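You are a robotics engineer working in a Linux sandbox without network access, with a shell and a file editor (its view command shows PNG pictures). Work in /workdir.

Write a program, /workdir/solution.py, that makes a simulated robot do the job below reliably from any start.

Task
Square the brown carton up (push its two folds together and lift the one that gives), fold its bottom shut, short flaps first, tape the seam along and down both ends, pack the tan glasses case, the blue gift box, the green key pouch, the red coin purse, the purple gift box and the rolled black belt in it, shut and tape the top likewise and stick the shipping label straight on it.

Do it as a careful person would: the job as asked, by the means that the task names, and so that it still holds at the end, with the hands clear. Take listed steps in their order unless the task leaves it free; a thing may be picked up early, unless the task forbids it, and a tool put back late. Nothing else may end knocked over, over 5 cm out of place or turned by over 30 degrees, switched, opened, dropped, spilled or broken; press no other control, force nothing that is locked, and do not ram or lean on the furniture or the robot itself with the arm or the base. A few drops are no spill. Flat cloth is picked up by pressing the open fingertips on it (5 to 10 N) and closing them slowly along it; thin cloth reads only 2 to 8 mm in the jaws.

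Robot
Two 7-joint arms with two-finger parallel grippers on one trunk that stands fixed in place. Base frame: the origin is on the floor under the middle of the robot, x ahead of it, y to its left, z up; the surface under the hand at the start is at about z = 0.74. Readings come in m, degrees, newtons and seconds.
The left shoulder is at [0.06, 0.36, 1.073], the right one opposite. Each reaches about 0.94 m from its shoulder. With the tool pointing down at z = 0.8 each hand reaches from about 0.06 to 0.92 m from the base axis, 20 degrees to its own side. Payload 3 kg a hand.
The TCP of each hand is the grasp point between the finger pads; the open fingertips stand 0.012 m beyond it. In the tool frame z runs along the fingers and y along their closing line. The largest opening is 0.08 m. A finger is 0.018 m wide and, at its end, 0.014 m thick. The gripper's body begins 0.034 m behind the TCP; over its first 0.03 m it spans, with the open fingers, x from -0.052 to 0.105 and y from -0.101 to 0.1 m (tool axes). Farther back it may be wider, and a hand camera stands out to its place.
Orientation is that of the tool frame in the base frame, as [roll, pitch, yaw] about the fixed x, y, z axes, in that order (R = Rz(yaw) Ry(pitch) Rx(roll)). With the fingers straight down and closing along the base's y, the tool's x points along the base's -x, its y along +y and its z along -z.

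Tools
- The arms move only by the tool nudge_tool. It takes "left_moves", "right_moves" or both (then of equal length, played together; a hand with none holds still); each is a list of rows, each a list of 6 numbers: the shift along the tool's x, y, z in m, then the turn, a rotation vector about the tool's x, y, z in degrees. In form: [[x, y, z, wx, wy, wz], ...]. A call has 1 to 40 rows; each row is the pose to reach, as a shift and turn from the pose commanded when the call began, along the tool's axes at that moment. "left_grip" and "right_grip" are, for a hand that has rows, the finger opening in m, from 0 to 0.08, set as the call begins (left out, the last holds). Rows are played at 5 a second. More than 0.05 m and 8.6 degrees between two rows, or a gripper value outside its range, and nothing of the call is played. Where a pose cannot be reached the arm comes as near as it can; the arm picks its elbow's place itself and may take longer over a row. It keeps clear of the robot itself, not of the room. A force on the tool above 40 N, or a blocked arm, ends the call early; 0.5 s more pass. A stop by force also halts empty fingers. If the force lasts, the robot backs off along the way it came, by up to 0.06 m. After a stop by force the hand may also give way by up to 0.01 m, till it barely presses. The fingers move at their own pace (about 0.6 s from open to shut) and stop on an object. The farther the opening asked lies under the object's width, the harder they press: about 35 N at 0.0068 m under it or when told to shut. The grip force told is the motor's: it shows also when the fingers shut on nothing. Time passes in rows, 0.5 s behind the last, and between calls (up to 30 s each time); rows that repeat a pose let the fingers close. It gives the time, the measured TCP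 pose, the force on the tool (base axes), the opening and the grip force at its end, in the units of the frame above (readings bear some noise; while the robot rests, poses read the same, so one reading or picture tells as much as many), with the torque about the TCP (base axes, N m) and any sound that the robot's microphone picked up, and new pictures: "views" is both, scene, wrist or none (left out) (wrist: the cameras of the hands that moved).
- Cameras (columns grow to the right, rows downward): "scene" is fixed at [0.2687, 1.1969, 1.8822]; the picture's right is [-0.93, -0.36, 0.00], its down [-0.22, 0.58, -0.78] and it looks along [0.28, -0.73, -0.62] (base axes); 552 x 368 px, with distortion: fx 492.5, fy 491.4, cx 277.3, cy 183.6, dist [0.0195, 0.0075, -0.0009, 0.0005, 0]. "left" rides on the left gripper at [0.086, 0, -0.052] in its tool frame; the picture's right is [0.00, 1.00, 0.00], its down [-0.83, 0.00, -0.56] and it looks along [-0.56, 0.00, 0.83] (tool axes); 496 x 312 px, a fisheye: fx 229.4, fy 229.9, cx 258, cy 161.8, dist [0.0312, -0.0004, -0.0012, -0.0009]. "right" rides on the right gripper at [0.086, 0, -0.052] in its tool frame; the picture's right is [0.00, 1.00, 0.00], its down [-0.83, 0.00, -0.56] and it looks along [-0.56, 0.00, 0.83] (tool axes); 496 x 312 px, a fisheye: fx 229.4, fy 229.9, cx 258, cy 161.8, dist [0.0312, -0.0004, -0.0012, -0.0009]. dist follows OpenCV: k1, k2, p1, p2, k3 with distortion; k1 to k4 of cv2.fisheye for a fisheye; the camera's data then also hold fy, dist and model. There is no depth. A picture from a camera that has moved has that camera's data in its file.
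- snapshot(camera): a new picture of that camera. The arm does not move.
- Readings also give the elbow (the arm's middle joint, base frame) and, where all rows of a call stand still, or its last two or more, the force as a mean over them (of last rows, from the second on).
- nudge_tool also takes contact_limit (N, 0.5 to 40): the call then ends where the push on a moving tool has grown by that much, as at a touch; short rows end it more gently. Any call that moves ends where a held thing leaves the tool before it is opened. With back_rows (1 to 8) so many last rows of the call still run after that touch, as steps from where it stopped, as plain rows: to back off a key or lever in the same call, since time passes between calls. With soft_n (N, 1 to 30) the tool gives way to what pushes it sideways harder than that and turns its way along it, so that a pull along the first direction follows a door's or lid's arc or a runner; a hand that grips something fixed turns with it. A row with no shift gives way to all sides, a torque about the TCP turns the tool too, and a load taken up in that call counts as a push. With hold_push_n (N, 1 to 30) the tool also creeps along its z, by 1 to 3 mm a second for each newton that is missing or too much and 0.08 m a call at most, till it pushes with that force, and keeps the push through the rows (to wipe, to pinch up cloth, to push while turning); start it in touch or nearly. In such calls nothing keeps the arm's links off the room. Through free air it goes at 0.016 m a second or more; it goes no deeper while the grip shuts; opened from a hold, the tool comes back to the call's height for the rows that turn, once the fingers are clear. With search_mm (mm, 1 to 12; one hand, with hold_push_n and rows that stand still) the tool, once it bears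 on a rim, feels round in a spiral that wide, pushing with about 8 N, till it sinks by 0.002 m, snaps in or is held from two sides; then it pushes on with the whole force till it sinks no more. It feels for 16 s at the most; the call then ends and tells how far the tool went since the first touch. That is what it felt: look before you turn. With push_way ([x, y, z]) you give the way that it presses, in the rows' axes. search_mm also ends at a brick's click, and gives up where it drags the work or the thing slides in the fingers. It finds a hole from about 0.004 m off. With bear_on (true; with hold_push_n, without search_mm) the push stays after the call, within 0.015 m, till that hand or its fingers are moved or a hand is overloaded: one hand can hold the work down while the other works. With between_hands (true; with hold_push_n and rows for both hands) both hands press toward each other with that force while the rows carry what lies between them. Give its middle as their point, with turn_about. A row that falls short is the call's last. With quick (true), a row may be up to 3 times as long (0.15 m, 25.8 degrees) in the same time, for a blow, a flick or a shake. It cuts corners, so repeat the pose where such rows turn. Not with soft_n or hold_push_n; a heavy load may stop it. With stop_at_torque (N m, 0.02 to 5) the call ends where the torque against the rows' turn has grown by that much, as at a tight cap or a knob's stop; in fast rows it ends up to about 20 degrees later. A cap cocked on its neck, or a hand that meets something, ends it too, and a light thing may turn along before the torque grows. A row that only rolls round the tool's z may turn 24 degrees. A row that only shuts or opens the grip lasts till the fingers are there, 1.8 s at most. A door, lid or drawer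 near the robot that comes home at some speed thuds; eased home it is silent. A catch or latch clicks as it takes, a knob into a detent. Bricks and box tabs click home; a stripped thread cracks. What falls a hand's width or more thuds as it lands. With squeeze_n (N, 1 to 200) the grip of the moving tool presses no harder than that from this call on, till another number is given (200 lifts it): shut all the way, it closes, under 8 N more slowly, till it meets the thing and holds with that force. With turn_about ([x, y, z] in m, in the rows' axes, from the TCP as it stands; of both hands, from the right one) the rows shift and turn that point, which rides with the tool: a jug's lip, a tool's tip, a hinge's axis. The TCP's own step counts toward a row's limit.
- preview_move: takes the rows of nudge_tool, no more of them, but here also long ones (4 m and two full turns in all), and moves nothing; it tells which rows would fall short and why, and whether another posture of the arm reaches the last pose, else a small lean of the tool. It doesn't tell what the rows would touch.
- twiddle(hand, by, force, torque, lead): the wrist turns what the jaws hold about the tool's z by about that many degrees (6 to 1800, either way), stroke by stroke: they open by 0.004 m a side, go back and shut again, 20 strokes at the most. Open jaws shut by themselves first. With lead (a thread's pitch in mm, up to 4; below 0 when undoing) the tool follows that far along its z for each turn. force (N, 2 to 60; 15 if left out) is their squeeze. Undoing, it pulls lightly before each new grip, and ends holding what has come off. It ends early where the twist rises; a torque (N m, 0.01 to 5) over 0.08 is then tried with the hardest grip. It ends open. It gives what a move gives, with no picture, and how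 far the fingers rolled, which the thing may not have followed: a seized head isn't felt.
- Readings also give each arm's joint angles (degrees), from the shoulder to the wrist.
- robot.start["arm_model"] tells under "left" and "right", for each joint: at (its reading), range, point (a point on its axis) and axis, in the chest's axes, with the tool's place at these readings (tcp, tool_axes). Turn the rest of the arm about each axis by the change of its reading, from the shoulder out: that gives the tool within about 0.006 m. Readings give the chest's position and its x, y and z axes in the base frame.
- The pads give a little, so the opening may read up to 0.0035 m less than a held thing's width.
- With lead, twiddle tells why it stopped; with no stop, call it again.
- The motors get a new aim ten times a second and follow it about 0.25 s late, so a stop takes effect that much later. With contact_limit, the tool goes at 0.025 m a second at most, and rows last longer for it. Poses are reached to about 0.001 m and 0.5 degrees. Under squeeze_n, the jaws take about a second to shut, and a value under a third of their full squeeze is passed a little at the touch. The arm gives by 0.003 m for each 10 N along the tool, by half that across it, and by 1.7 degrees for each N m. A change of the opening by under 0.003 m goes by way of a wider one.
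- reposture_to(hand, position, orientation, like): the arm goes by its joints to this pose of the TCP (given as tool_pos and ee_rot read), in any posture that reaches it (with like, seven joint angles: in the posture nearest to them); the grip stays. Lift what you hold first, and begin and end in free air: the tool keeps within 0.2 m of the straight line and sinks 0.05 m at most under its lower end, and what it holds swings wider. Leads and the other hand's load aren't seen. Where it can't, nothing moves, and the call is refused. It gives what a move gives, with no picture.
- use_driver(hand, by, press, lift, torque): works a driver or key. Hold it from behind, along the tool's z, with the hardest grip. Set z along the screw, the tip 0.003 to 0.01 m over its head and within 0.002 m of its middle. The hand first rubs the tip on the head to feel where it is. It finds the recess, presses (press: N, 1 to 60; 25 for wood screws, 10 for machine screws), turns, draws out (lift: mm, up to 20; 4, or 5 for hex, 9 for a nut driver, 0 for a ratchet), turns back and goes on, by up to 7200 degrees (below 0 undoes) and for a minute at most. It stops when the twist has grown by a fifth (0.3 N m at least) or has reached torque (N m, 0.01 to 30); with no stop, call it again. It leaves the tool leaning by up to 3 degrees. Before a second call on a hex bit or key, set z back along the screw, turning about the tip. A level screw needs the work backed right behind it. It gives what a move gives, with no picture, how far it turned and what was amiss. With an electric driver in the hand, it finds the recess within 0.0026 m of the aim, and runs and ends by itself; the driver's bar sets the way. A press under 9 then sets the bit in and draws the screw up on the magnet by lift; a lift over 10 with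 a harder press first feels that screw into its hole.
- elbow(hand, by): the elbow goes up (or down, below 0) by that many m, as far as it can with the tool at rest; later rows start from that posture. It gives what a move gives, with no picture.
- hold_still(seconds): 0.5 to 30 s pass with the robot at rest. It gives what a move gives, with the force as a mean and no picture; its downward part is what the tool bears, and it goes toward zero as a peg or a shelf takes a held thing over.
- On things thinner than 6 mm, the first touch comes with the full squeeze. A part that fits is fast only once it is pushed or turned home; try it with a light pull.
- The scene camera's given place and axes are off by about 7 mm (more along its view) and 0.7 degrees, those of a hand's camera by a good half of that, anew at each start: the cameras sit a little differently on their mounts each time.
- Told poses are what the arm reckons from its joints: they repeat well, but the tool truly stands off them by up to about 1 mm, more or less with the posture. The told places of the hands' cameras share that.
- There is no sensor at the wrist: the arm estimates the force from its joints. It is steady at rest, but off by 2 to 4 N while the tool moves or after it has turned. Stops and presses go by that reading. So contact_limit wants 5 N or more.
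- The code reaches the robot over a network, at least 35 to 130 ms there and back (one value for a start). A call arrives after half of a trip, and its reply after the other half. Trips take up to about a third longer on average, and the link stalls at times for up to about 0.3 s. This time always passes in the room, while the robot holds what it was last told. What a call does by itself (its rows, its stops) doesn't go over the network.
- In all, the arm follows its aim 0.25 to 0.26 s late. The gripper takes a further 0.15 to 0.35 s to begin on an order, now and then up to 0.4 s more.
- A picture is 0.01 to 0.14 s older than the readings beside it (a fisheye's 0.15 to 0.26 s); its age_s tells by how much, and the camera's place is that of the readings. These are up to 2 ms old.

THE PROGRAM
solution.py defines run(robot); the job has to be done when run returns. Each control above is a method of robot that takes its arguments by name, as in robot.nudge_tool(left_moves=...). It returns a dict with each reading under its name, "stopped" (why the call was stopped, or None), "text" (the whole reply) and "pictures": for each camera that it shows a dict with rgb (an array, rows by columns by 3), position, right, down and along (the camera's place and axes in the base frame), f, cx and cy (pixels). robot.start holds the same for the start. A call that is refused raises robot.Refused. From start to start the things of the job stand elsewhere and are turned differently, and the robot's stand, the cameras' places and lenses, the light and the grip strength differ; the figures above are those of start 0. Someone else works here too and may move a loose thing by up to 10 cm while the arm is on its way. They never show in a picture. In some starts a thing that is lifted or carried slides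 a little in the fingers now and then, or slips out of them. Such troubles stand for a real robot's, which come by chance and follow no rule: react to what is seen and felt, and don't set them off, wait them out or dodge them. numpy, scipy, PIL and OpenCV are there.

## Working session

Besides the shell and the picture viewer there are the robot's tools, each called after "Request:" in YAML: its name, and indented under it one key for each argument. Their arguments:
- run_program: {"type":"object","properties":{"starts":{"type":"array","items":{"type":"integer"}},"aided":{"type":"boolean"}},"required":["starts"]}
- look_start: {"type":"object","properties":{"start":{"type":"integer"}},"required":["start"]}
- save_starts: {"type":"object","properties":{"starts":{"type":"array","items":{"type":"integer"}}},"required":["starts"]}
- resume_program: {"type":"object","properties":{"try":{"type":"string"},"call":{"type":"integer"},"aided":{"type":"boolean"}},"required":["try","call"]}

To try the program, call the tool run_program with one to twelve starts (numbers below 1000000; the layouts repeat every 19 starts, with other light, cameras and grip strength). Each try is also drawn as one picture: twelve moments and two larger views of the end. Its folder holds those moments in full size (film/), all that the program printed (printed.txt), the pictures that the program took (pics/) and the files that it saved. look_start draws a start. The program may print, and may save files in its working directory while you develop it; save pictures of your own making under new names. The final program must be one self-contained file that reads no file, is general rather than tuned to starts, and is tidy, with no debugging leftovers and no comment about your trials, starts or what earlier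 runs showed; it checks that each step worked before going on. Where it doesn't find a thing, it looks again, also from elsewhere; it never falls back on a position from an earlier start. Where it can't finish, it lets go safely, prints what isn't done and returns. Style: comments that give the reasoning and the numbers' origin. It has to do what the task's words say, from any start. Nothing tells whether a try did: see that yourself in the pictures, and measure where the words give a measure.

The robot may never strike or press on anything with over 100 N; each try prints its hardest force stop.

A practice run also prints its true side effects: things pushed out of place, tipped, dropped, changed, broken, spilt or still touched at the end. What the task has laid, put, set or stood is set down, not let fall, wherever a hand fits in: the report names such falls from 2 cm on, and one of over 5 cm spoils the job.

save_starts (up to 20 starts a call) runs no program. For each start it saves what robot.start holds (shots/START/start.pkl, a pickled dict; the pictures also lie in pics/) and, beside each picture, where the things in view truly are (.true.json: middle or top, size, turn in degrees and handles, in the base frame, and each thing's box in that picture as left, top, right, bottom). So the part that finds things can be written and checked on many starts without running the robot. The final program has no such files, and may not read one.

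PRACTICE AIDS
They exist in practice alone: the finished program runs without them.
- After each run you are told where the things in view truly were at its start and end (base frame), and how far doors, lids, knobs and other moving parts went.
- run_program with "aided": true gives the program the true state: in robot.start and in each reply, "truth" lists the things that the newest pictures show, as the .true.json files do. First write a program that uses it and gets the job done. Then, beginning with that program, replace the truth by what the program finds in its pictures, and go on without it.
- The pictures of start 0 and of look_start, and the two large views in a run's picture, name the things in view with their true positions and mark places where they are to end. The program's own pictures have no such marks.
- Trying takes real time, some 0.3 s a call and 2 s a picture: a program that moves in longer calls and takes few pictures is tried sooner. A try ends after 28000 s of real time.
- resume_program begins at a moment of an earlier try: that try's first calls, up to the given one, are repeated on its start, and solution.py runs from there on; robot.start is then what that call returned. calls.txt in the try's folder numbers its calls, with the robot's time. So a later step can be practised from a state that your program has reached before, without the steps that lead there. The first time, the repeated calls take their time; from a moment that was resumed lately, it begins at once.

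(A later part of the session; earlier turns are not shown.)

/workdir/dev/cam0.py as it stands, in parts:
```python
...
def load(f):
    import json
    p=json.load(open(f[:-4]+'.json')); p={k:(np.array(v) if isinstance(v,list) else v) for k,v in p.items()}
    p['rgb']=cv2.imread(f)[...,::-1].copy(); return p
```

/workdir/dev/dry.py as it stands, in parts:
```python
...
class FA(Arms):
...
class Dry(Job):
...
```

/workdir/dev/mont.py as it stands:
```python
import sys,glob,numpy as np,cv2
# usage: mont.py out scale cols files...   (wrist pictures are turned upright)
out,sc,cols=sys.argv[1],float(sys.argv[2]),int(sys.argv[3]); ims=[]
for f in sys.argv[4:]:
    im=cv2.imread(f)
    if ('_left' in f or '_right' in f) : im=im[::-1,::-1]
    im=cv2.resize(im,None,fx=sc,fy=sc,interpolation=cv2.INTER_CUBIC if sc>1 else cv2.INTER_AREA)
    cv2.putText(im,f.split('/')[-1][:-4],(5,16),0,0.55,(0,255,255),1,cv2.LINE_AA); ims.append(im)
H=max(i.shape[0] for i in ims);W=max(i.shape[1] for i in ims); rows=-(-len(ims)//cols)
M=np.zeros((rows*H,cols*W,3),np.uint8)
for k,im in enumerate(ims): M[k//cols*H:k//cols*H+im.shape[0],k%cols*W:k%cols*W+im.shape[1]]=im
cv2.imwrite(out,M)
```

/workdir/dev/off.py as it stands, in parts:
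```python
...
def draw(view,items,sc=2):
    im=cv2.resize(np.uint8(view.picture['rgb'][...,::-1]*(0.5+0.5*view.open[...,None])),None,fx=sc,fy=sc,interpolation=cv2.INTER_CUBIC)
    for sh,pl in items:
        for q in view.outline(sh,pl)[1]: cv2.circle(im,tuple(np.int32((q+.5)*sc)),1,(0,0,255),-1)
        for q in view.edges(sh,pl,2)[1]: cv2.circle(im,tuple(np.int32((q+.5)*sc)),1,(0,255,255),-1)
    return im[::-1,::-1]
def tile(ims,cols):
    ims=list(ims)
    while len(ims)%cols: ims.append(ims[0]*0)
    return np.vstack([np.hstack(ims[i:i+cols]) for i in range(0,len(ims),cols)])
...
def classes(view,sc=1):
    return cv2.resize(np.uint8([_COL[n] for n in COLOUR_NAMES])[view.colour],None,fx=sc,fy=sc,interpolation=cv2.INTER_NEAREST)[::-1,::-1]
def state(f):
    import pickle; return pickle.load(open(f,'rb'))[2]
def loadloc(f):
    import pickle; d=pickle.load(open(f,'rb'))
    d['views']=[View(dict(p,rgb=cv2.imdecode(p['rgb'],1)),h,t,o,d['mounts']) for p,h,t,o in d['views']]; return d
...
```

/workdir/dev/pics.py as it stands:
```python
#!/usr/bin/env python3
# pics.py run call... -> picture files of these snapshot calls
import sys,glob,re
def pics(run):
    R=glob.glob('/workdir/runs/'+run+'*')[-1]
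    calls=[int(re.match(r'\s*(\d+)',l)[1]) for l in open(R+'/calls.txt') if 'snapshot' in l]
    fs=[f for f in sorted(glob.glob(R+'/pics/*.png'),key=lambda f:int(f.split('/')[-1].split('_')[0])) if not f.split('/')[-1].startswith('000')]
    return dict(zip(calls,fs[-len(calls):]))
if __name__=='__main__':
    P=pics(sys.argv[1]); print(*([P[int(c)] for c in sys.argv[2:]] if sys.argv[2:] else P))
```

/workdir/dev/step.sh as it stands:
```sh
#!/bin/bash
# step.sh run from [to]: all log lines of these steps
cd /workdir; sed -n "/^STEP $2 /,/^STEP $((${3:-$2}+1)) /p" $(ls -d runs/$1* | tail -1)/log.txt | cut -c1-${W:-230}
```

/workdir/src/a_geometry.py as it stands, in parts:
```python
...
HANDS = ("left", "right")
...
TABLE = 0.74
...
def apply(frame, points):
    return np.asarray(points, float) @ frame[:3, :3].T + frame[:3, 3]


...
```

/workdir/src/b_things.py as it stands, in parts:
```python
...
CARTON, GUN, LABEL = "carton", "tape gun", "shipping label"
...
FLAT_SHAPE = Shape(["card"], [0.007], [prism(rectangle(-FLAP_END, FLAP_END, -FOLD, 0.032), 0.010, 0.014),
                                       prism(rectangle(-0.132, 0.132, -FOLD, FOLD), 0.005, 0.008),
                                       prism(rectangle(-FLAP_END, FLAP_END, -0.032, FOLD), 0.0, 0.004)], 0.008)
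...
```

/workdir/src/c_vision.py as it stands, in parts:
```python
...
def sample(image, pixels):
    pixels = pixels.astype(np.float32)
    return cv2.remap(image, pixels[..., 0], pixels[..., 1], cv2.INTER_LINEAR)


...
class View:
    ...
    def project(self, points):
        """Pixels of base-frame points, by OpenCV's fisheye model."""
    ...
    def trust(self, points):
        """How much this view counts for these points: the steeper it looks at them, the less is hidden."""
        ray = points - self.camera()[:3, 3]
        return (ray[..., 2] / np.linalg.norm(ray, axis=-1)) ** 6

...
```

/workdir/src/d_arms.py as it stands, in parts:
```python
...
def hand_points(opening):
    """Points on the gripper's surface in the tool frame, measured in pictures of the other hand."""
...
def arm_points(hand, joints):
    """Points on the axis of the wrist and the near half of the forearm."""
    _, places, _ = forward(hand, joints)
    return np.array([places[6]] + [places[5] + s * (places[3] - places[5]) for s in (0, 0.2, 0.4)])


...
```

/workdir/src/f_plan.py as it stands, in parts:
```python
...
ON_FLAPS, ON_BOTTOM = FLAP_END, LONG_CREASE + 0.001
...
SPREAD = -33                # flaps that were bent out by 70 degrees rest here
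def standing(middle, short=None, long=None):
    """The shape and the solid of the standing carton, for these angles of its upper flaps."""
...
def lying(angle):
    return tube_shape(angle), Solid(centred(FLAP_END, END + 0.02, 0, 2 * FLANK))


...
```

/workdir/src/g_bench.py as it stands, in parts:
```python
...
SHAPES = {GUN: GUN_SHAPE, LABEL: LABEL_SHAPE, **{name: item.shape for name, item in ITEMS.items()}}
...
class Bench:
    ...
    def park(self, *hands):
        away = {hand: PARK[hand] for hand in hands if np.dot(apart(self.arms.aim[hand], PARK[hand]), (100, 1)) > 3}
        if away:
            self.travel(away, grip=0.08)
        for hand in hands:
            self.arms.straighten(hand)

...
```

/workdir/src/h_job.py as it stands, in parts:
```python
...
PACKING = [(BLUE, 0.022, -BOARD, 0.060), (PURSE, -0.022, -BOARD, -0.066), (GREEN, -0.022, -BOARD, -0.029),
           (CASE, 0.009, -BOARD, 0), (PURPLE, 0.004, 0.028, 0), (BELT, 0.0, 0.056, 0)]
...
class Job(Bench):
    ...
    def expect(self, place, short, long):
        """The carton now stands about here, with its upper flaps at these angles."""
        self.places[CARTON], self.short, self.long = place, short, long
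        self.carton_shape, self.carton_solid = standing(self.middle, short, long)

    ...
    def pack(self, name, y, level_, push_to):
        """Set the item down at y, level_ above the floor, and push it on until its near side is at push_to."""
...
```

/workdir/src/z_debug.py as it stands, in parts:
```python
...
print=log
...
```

```bash
cd /workdir; dev/s.sh
```

```text
## runs/064_start153
STEP 1 make room round the carton @9
   c17 t44 |L 633 248 783 F0,-1,2 w4  STOP stopped in row 2 (left hand): the force on the tool passed its limit at 40 N (the readings are from after the stop); the commanded pose is now the measured one
  TROUBLE a move was stopped: stopped in row 2 (left hand): the force on the tool passed its limit at 40 N (the readings are from after the stop); the commanded pose is now the measured one
  TAPE 0.21 0.43 0.48 0.76
STEP 12 pack the blue gift box @222
  LOC carton (642 -0 -91.6) err(0 1 0) off 2 f0.63 s0.57 f0.08 f0.06 f0.09 f0.07 f0.09 f0.06
STEP 13 pack the red coin purse @254
  LOC carton (642 -0 -91.6) err(-1 28 2) off None f0.17 s0.52 f0.05 f0.06 f0.05 f0.07 f0.03 f0.07 f0.03
  TROUBLE the carton is not seen under the hand
  LOC carton (644 -25 -93.1) err(1 3 1) off 26 f0.90
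STEP 17 pack the rolled black belt @353
   c361 t884 |L 655 452 835 F0,1,-3 w15  STOP stopped in row 1 (left hand): the held thing left the tool; the commanded pose is now the measured one
  TROUBLE the load slipped out of the fingers
  TAPE 0.25 0.41 0.48 0.74
STEP 22 lay the label on the top @479
   c507 t1324 |L 585 -31 906 F-1,-3,0 w12  SHORT left hand out of reach, approached as far as the arm can: row 1 (row 1: the arm would meet the other arm; short by 0.024 m and 0.0 degrees)
  TROUBLE a hand could not reach its pose
STEP 22 lay the label on the top @523
  LOC shipping (792 422 -15.2) err(155 469 -3) off None f0.01 s0.06
  SURVEY s0.00 s0.00 s0.00
  TROUBLE not seen on the table: shipping label
STEP 22 lay the label on the top @548
  LOC shipping (792 422 -15.2) err(155 469 -3) off None f0.00 s0.06
  SURVEY s0.00 s0.00 s0.00
  TROUBLE not seen on the table: shipping label
STEP 22 lay the label on the top @573
  LOC shipping (792 422 -15.2) err(155 469 -3) off None f0.01 s0.06
  SURVEY s0.00 s0.00 s0.00
  TROUBLE not seen on the table: shipping label
STEP 22 lay the label on the top @599
  LOC shipping (792 422 -15.2) err(155 469 -3) off None f0.01 s0.06
  SURVEY s0.00 s0.00 s0.00
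  TROUBLE not seen on the table: shipping label
  Not done: lay the label on the top; press the label on; take the hands away
  END @622
## runs/064_start169
STEP 1 make room round the carton @9
  LOC red (962 327 73.8) err(-1 -1 -0) off 58 f0.16 s0.93 f1.00
STEP 7 tape the bottom @74
  LOC carton (646 49 -10.6) err(5 0 -1) off 8 f0.80
  TAPE 0.31 0.41 0.52 0.78
STEP 12 pack the blue gift box @173
  LOC blue (892 -334 -49.2) err(-1 1 -0) off None f0.47 s0.90 f0.43 f0.41 f0.28 f0.27 f0.20 f0.32 f0.51
  SURVEY 6 blue(-1 0 -0)
  LOC blue (888 -337 -43.5) err(-5 -2 5) off 10 f0.64 s0.90 f0.61 f0.41 f0.30 f0.17 f0.17 f0.39 f0.26
STEP 13 pack the red coin purse @218
  TROUBLE the fingers cannot get at the red coin purse
STEP 13 pack the red coin purse @222
  TROUBLE the fingers cannot get at the red coin purse
  LOC carton (619 52 -92.0) err(-0 5 1) off 1 f0.84
STEP 13 pack the red coin purse @226
  TROUBLE the fingers cannot get at the red coin purse
STEP 13 pack the red coin purse @230
  TROUBLE the fingers cannot get at the red coin purse
STEP 13 pack the red coin purse @235
  TROUBLE the fingers cannot get at the red coin purse
  Not done: pack the red coin purse; pack the green key pouch; pack the tan glasses case; pack the purple gift box; pack the rolled black belt; fold the short top flaps; turn the top's seam to the robot; fold the long top flaps; tap
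  END @236
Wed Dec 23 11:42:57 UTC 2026
```

```bash
cd /workdir; W=110 dev/step.sh 064_start153 12 13 | sed -n '14,48p'; ls runs/064_start153/loc_2[3-6]* runs/064_start169/loc_1[7-9]* runs/064_start169/loc_20*| tr '\n' ' '; cat > dev/t8.py <<'EOF'
exec(open('/workdir/dev/off.py').read())
ims=[]
for f in sys.argv[1:]:
    d=loadloc(f); n=d['name']; h,mid,sh,lo=d['carton']
    S=SHAPES[n] if n!=CARTON else standing(mid,sh,lo)[0] if h[0]<.13 else FLAT_SHAPE if h[2]<.01 else lying(88)[0]
    for v in d['views']: ims+=[draw(v,[(S,d['true'] if d['true'] is not None else d['prior'])],1),classes(v)]
cv2.imwrite('/workdir/v/a.png',tile(ims,2))
EOF
```

```text
 c233 t611 |R 774 -434 841 F0,1,-2 w4 
 c234 t612 |R 774 -434 841 F0,1,-2 w80 
LOC blue (773 -433 -0.3) err(0 -0 -0) off 1 f0.99
 c236 t615 |R 561 -380 1080 F0,0,-3 w80 
 c237 t622 |R 747 -434 825 F-2,0,-8 w80 
LOC blue (773 -434 -0.0) err(-0 -1 -0) off 1 f0.95
 c239 t623 |R 755 -433 796 F-1,3,-8 w76 
 c240 t626 |R 764 -434 758 F0,-1,1 w76 
 c241 t627 |R 764 -434 758 F1,-1,1 w58 
 c242 t628 |R 764 -433 827 F0,-2,-2 w58 
 c243 t635 |R 649 1 1007 F3,0,6 w58 
LOC carton (642 -0 -91.6) err(0 1 0) off 2 f0.63 s0.57 f0.08 f0.06 f0.09 f0.07 f0.09 f0.06
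 c245 t638 |R 652 22 789 F2,-2,6 w58 
 c246 t640 |R 652 21 768 F0,0,1 w58 
 c247 t641 |R 652 22 768 F-1,1,1 w65 
 c248 t642 |R 651 21 798 F0,0,1 w65 
 c249 t644 |R 650 -30 798 F-1,0,2 w0 
 c250 t645 |R 650 -29 772 F2,0,1 w0 
 c251 t647 |R 650 -14 769 F-1,-1,-1 w0 
 c252 t650 |R 651 6 768 F-1,-1,0 w80 
 c253 t652 |R 650 -0 1008 F1,1,-1 w80 
INSIDE 0.60
STEP 13 pack the red coin purse @254
 c255 t657 |R 560 -380 1080 F0,0,-1 w80 
 c256 t659 reposture_to |R 560 -380 1080 F-1,0,-1 w80 
 c257 t665 |L 818 236 826 F-1,-3,0 w80 
 c258 snap rbf=90
LOC red (841 249 29.6) err(2 -0 -0) off 1 f1.00
 c259 t667 |L 826 240 798 F0,-3,-2 w68 
 c260 t669 |L 835 245 760 F-1,0,2 w68 
 c261 t670 |L 835 245 760 F0,0,3 w49 
 c262 t672 |L 834 245 830 F0,1,1 w49 
 c263 t678 |L 650 -1 1007 F1,0,0 w49 
LOC carton (642 -0 -91.6) err(-1 28 2) off None f0.17 s0.52 f0.05 f0.06 f0.05 f0.07 f0.03 f0.07 f0.03
TROUBLE the carton is not seen under the hand
runs/064_start153/loc_235.pkl runs/064_start153/loc_238.pkl runs/064_start153/loc_244.pkl runs/064_start153/loc_258.pkl runs/064_start153/loc_26.pkl runs/064_start153/loc_264.pkl runs/064_start169/loc_176.pkl runs/064_start169/loc_189.pkl runs/064_start169/loc_19.pkl runs/064_start169/loc_199.pkl runs/064_start169/loc_202.pkl runs/064_start169/loc_208.pkl 
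```

```bash
cd /workdir; python3 dev/t8.py runs/064_start153/loc_{244,264}.pkl runs/064_start169/loc_176.pkl
```

```text
(no output)
```

View /workdir/v/a.png

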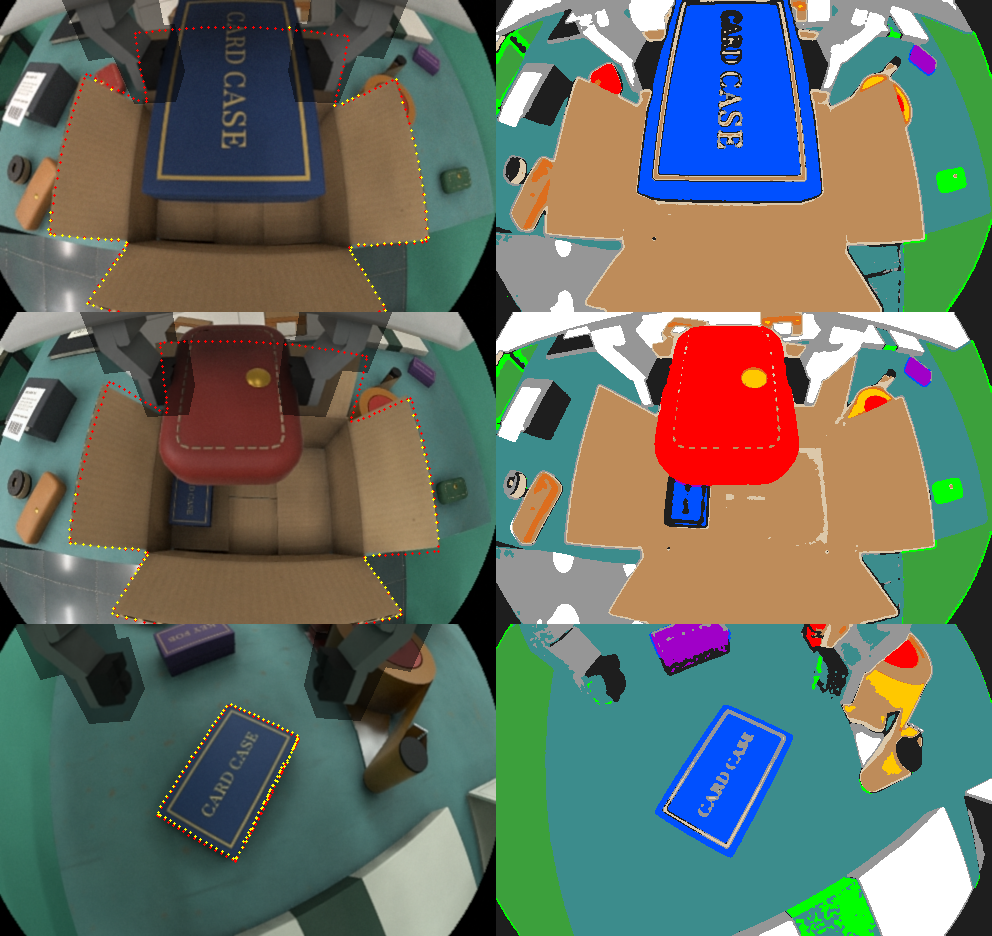

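```bash
cd /workdir; python3 - <<'EOF'
import pickle
for c in (244,258,264):
    d=pickle.load(open('runs/064_start153/loc_%d.pkl'%c,'rb'))
    print(c,{k[13:]:[round(x*1000) for x in (v.get('centre') or v.get('top'))[:2]] for k,v in d['truth'].items() if k[13:] in('inside','back wall','right wall','right top flap','right bottom flap')})
EOF
python3 dev/mont.py v/a.png 1 2 $(dev/pics.py 064_start153 254 258)
```

```text
244 {'inside': [642, -1], 'right top flap': [646, 147], 'back wall': [729, 1], 'right wall': [646, 123]}
258 {'inside': [642, -2], 'right top flap': [646, 146], 'right wall': [646, 122], 'right bottom flap': [646, 79], 'back wall': [729, 0]}
264 {'inside': [643, -28], 'right top flap': [652, 120], 'back wall': [730, -28], 'right wall': [651, 96]}
```

View /workdir/v/a.png

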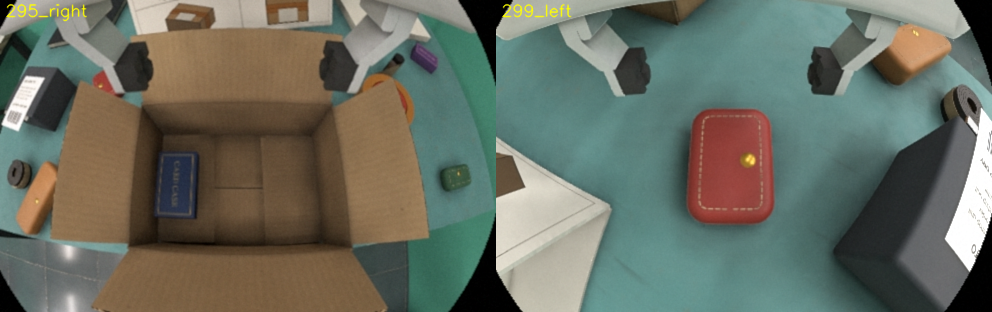

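```bash
cd /workdir; grep -E 'SHIFT|LOC (red|rolled|tan|green|purple)' runs/064_start153/log.txt | cut -c1-80; cat > /tmp/t.py <<'EOF'
exec(open('/workdir/dev/dry.py').read().split("if __name__")[0])
st=state('runs/064_start153/state_254.pkl')
j=Dry(st['places']); j.places=dict(st['places']); j.station=st['station']; j.middle=ON_BOTTOM; j.expect(j.places[CARTON],SPREAD,SPREAD); j.bare=st['bare']
C=apply(j.places[CARTON],j.carton_shape.points)
play=FA.play
def p(s,rows,opt):
    o=[]
    for r in rows:
        play(s,[r],opt)
        if 'left' in r: o.append('%d/%d'%(1000*cdist(apply(r['left'],hand_points(s.w['left'])),C).min(),1000*cdist(arm_points('left',s.q['left']),C).min()))
    print(np.int32(s.aim['left'][:3,3]*1000),np.int32(s.q['left']),*o)
FA.play=p
j.park(*HANDS)
def stop(n,v):
    if n==CARTON: sys.exit()
    return 0
j.locate=stop; j.pack(*PACKING[1])
EOF
python3 /tmp/t.py
```

```text
SHIFT rolled black belt left slide 725 300 740
LOC rolled (628 247 -40.7) err(-0 1 -0) off 3 f1.00
SHIFT rolled black belt left carry 660 447 740
LOC rolled (630 246 -40.7) err(2 -0 -0) off 3 f0.92
LOC rolled (660 448 0.0) err(2 2 -0) off 1 f0.95
SHIFT red coin purse left slide 826 243 740
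LOC red (824 294 6.9) err(-1 1 -0) off 2 f1.00
LOC red (827 249 6.1) err(-0 0 0) off 7 f1.00
SHIFT red coin purse left carry 840 249 740
LOC red (828 248 6.2) err(1 -1 0) off 2 f1.00
LOC red (841 248 30.0) err(2 -1 0) off 1 f1.00
SHIFT blue gift box right slide 773 -434 740
LOC red (841 249 29.6) err(2 -0 -0) off 1 f1.00
LOC red (841 249 29.0) err(2 -0 -0) off 1 f1.00
LOC green (627 -434 -87.6) err(-0 0 -1) off 2 f0.92
LOC tan (615 366 -31.9) err(1 2 0) off 1 f1.00
SHIFT purple gift box right slide 864 -452 740
LOC purple (922 -466 53.5) err(0 -1 0) off 3 f0.97
LOC purple (862 -451 52.4) err(-0 -1 0) off 3 f0.95
LOC purple (862 -451 52.3) err(-0 -1 0) off 0 f1.00
LOC rolled (660 445 0.0) err(2 -1 -0) off 3 f0.97
LOC rolled (659 444 -38.2) err(1 -2 -0) off 1 f0.96
[ 560  380 1080] [  5  -8  -7 126  -1  61  -1] 116/333 120/340 125/348 133/358 145/370 161/384 180/398 200/414 221/431 221/431 221/431 221/431
[818 235 826] [   5   52    6   79  -23   39 -123] 221/431 208/417 197/405 185/392 175/380 164/367 155/354 146/341 137/327 128/314 120/301 114/288 110/276 103/264 92/252 82/239 72/226 60/214 50/201 44/188 42/175 37/163 34/151 37/140 42/130 42/130 42/130 42/130
[824 239 797] [   5   56    6   75  -23   38 -124] 47/110
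[833 244 759] [   5   62    5   69  -23   37 -124] 65/91
[833 244 829] [   4   54    7   74  -22   41 -125] 61/97 57/116 59/137
[ 650    0 1008] [31 38 -3 69  9 85 25] 61/166 70/197 89/230 84/232 80/234 76/237 71/240 57/243 45/247 38/250 37/255 41/258 46/260 46/263 47/267 49/270 52/273 57/276 63/279 70/282 78/284 87/287 97/290 108/293 119/295 130/298 136/300 136/300 136/300 136/300
```

```bash
cd /workdir; ls runs/064_start153/film; cat > /tmp/t.py <<'EOF'
import cv2,glob,numpy as np
fs=sorted(glob.glob('/workdir/runs/064_start153/film/*scene*.png')) or sorted(glob.glob('/workdir/runs/064_start153/film/*.png'))
ims=[cv2.imread(f)[:230,180:520] for f in fs[:12]]
cv2.imwrite('/workdir/v/a.png',np.vstack([np.hstack(ims[i:i+4]) for i in (0,4,8)]))
EOF
python3 /tmp/t.py
```

```text
00_0s.png
01_53s.png
02_91s.png
03_133s.png
04_215s.png
05_350s.png
06_542s.png
07_744s.png
08_988s.png
09_1164s.png
10_1362s.png
11_1541s.png
```

View /workdir/v/a.png

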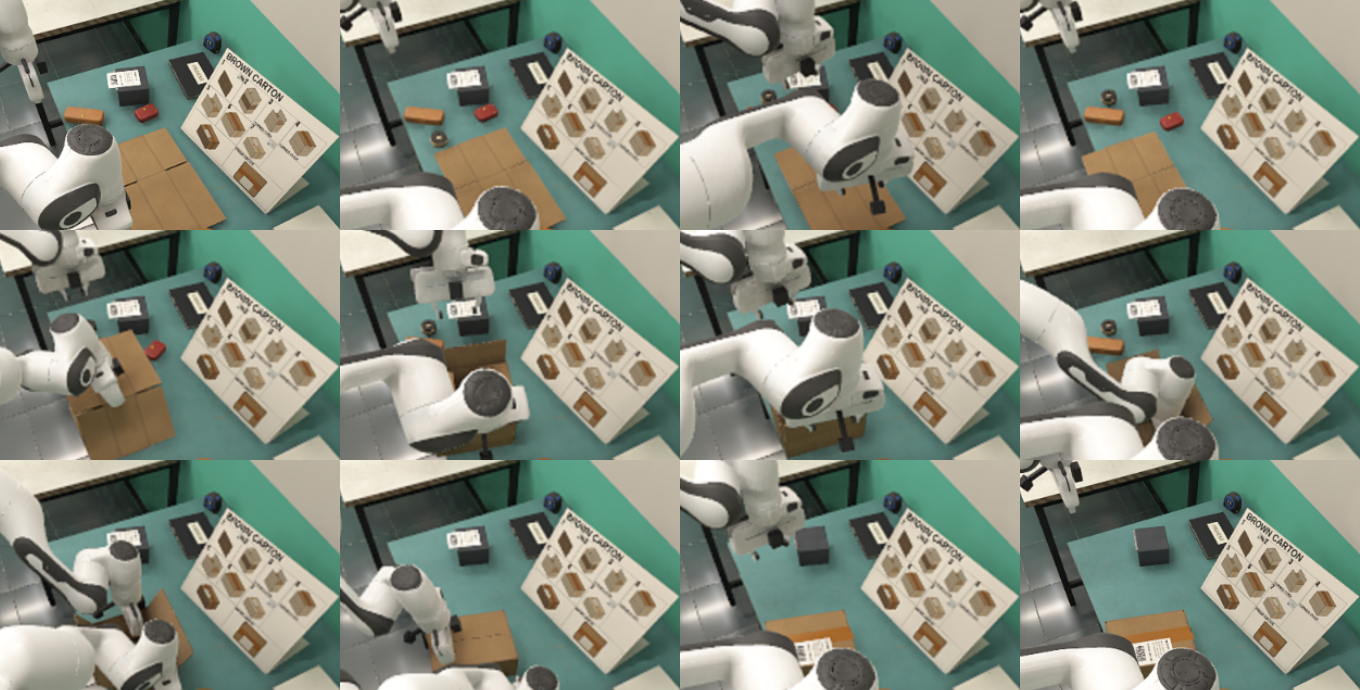

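```bash
cd /workdir; cat > dev/t9.py <<'EOF'
exec(open('/workdir/dev/off.py').read())
ims=[]
for R in sys.argv[1:]:
    d=loadloc(glob.glob('runs/%s*/sur_9.pkl'%R)[0]); V=d['views']
    xs,ys=np.arange(1.3,.5,-.003),np.arange(.9,-.75,-.003)
    U,W=np.meshgrid(ys,xs); P=np.stack([W,U,0*U+TABLE],-1); t=0; w=0
    for v in V:
        k=sample(v.open,v.project(P))*v.trust(P)**3; t=t+k[...,None]*sample(v.rgb,v.project(P)); w=w+k
    im=np.uint8(t/(w[...,None]+1e-30))[...,::-1].copy()
    for x in (.9,1.0): cv2.line(im,(0,int((1.3-x)/.003)),(550,int((1.3-x)/.003)),(0,0,255),1)
    for y in (-.2,0,.2): cv2.line(im,(int((.9-y)/.003),0),(int((.9-y)/.003),140),(0,0,255),1)
    ims.append(im)
cv2.imwrite('v/a.png',tile(ims,2))
EOF
python3 dev/t9.py 064_start153 064_start169 063_start155 063_start161 062_start175 060_start133
```

```text
(no output)
```

View /workdir/v/a.png

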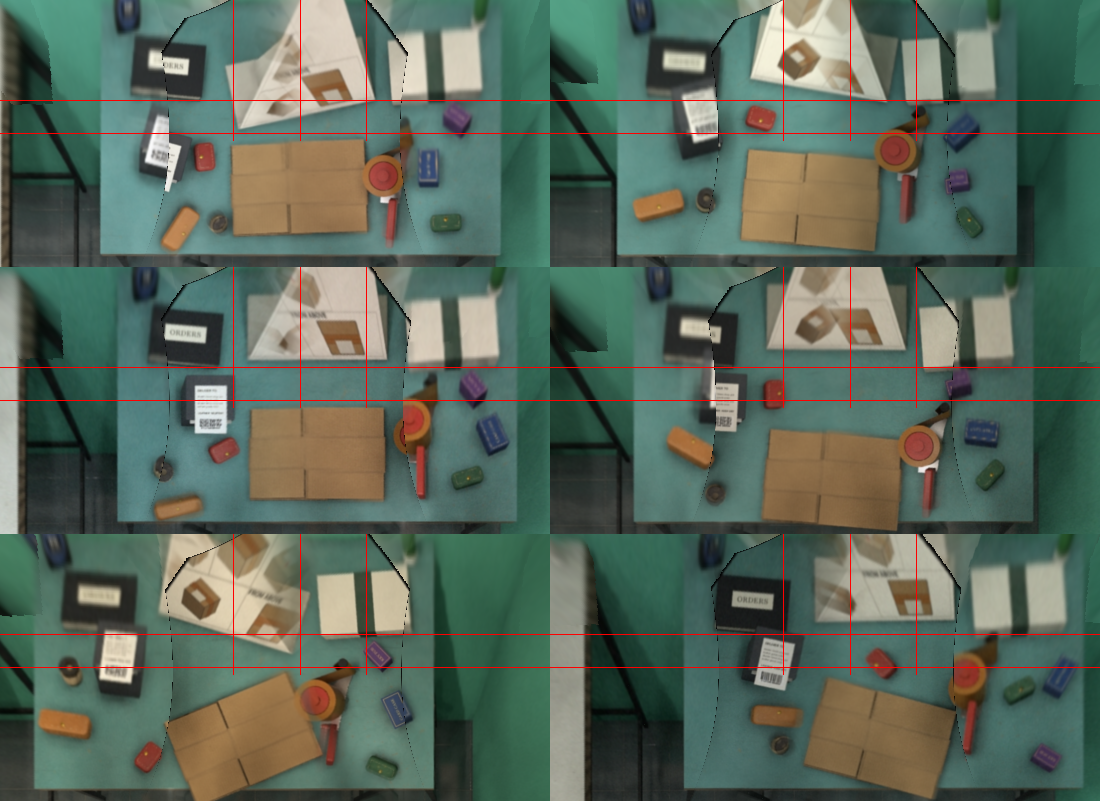

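```bash
cd /workdir && wc -l src/*
```

```text
   105 src/a_geometry.py
   128 src/b_things.py
   232 src/c_vision.py
   209 src/d_arms.py
   152 src/e_motions.py
   300 src/f_plan.py
   166 src/g_bench.py
   714 src/h_job.py
    18 src/mk.py
   114 src/z_debug.py
  2138 total
```

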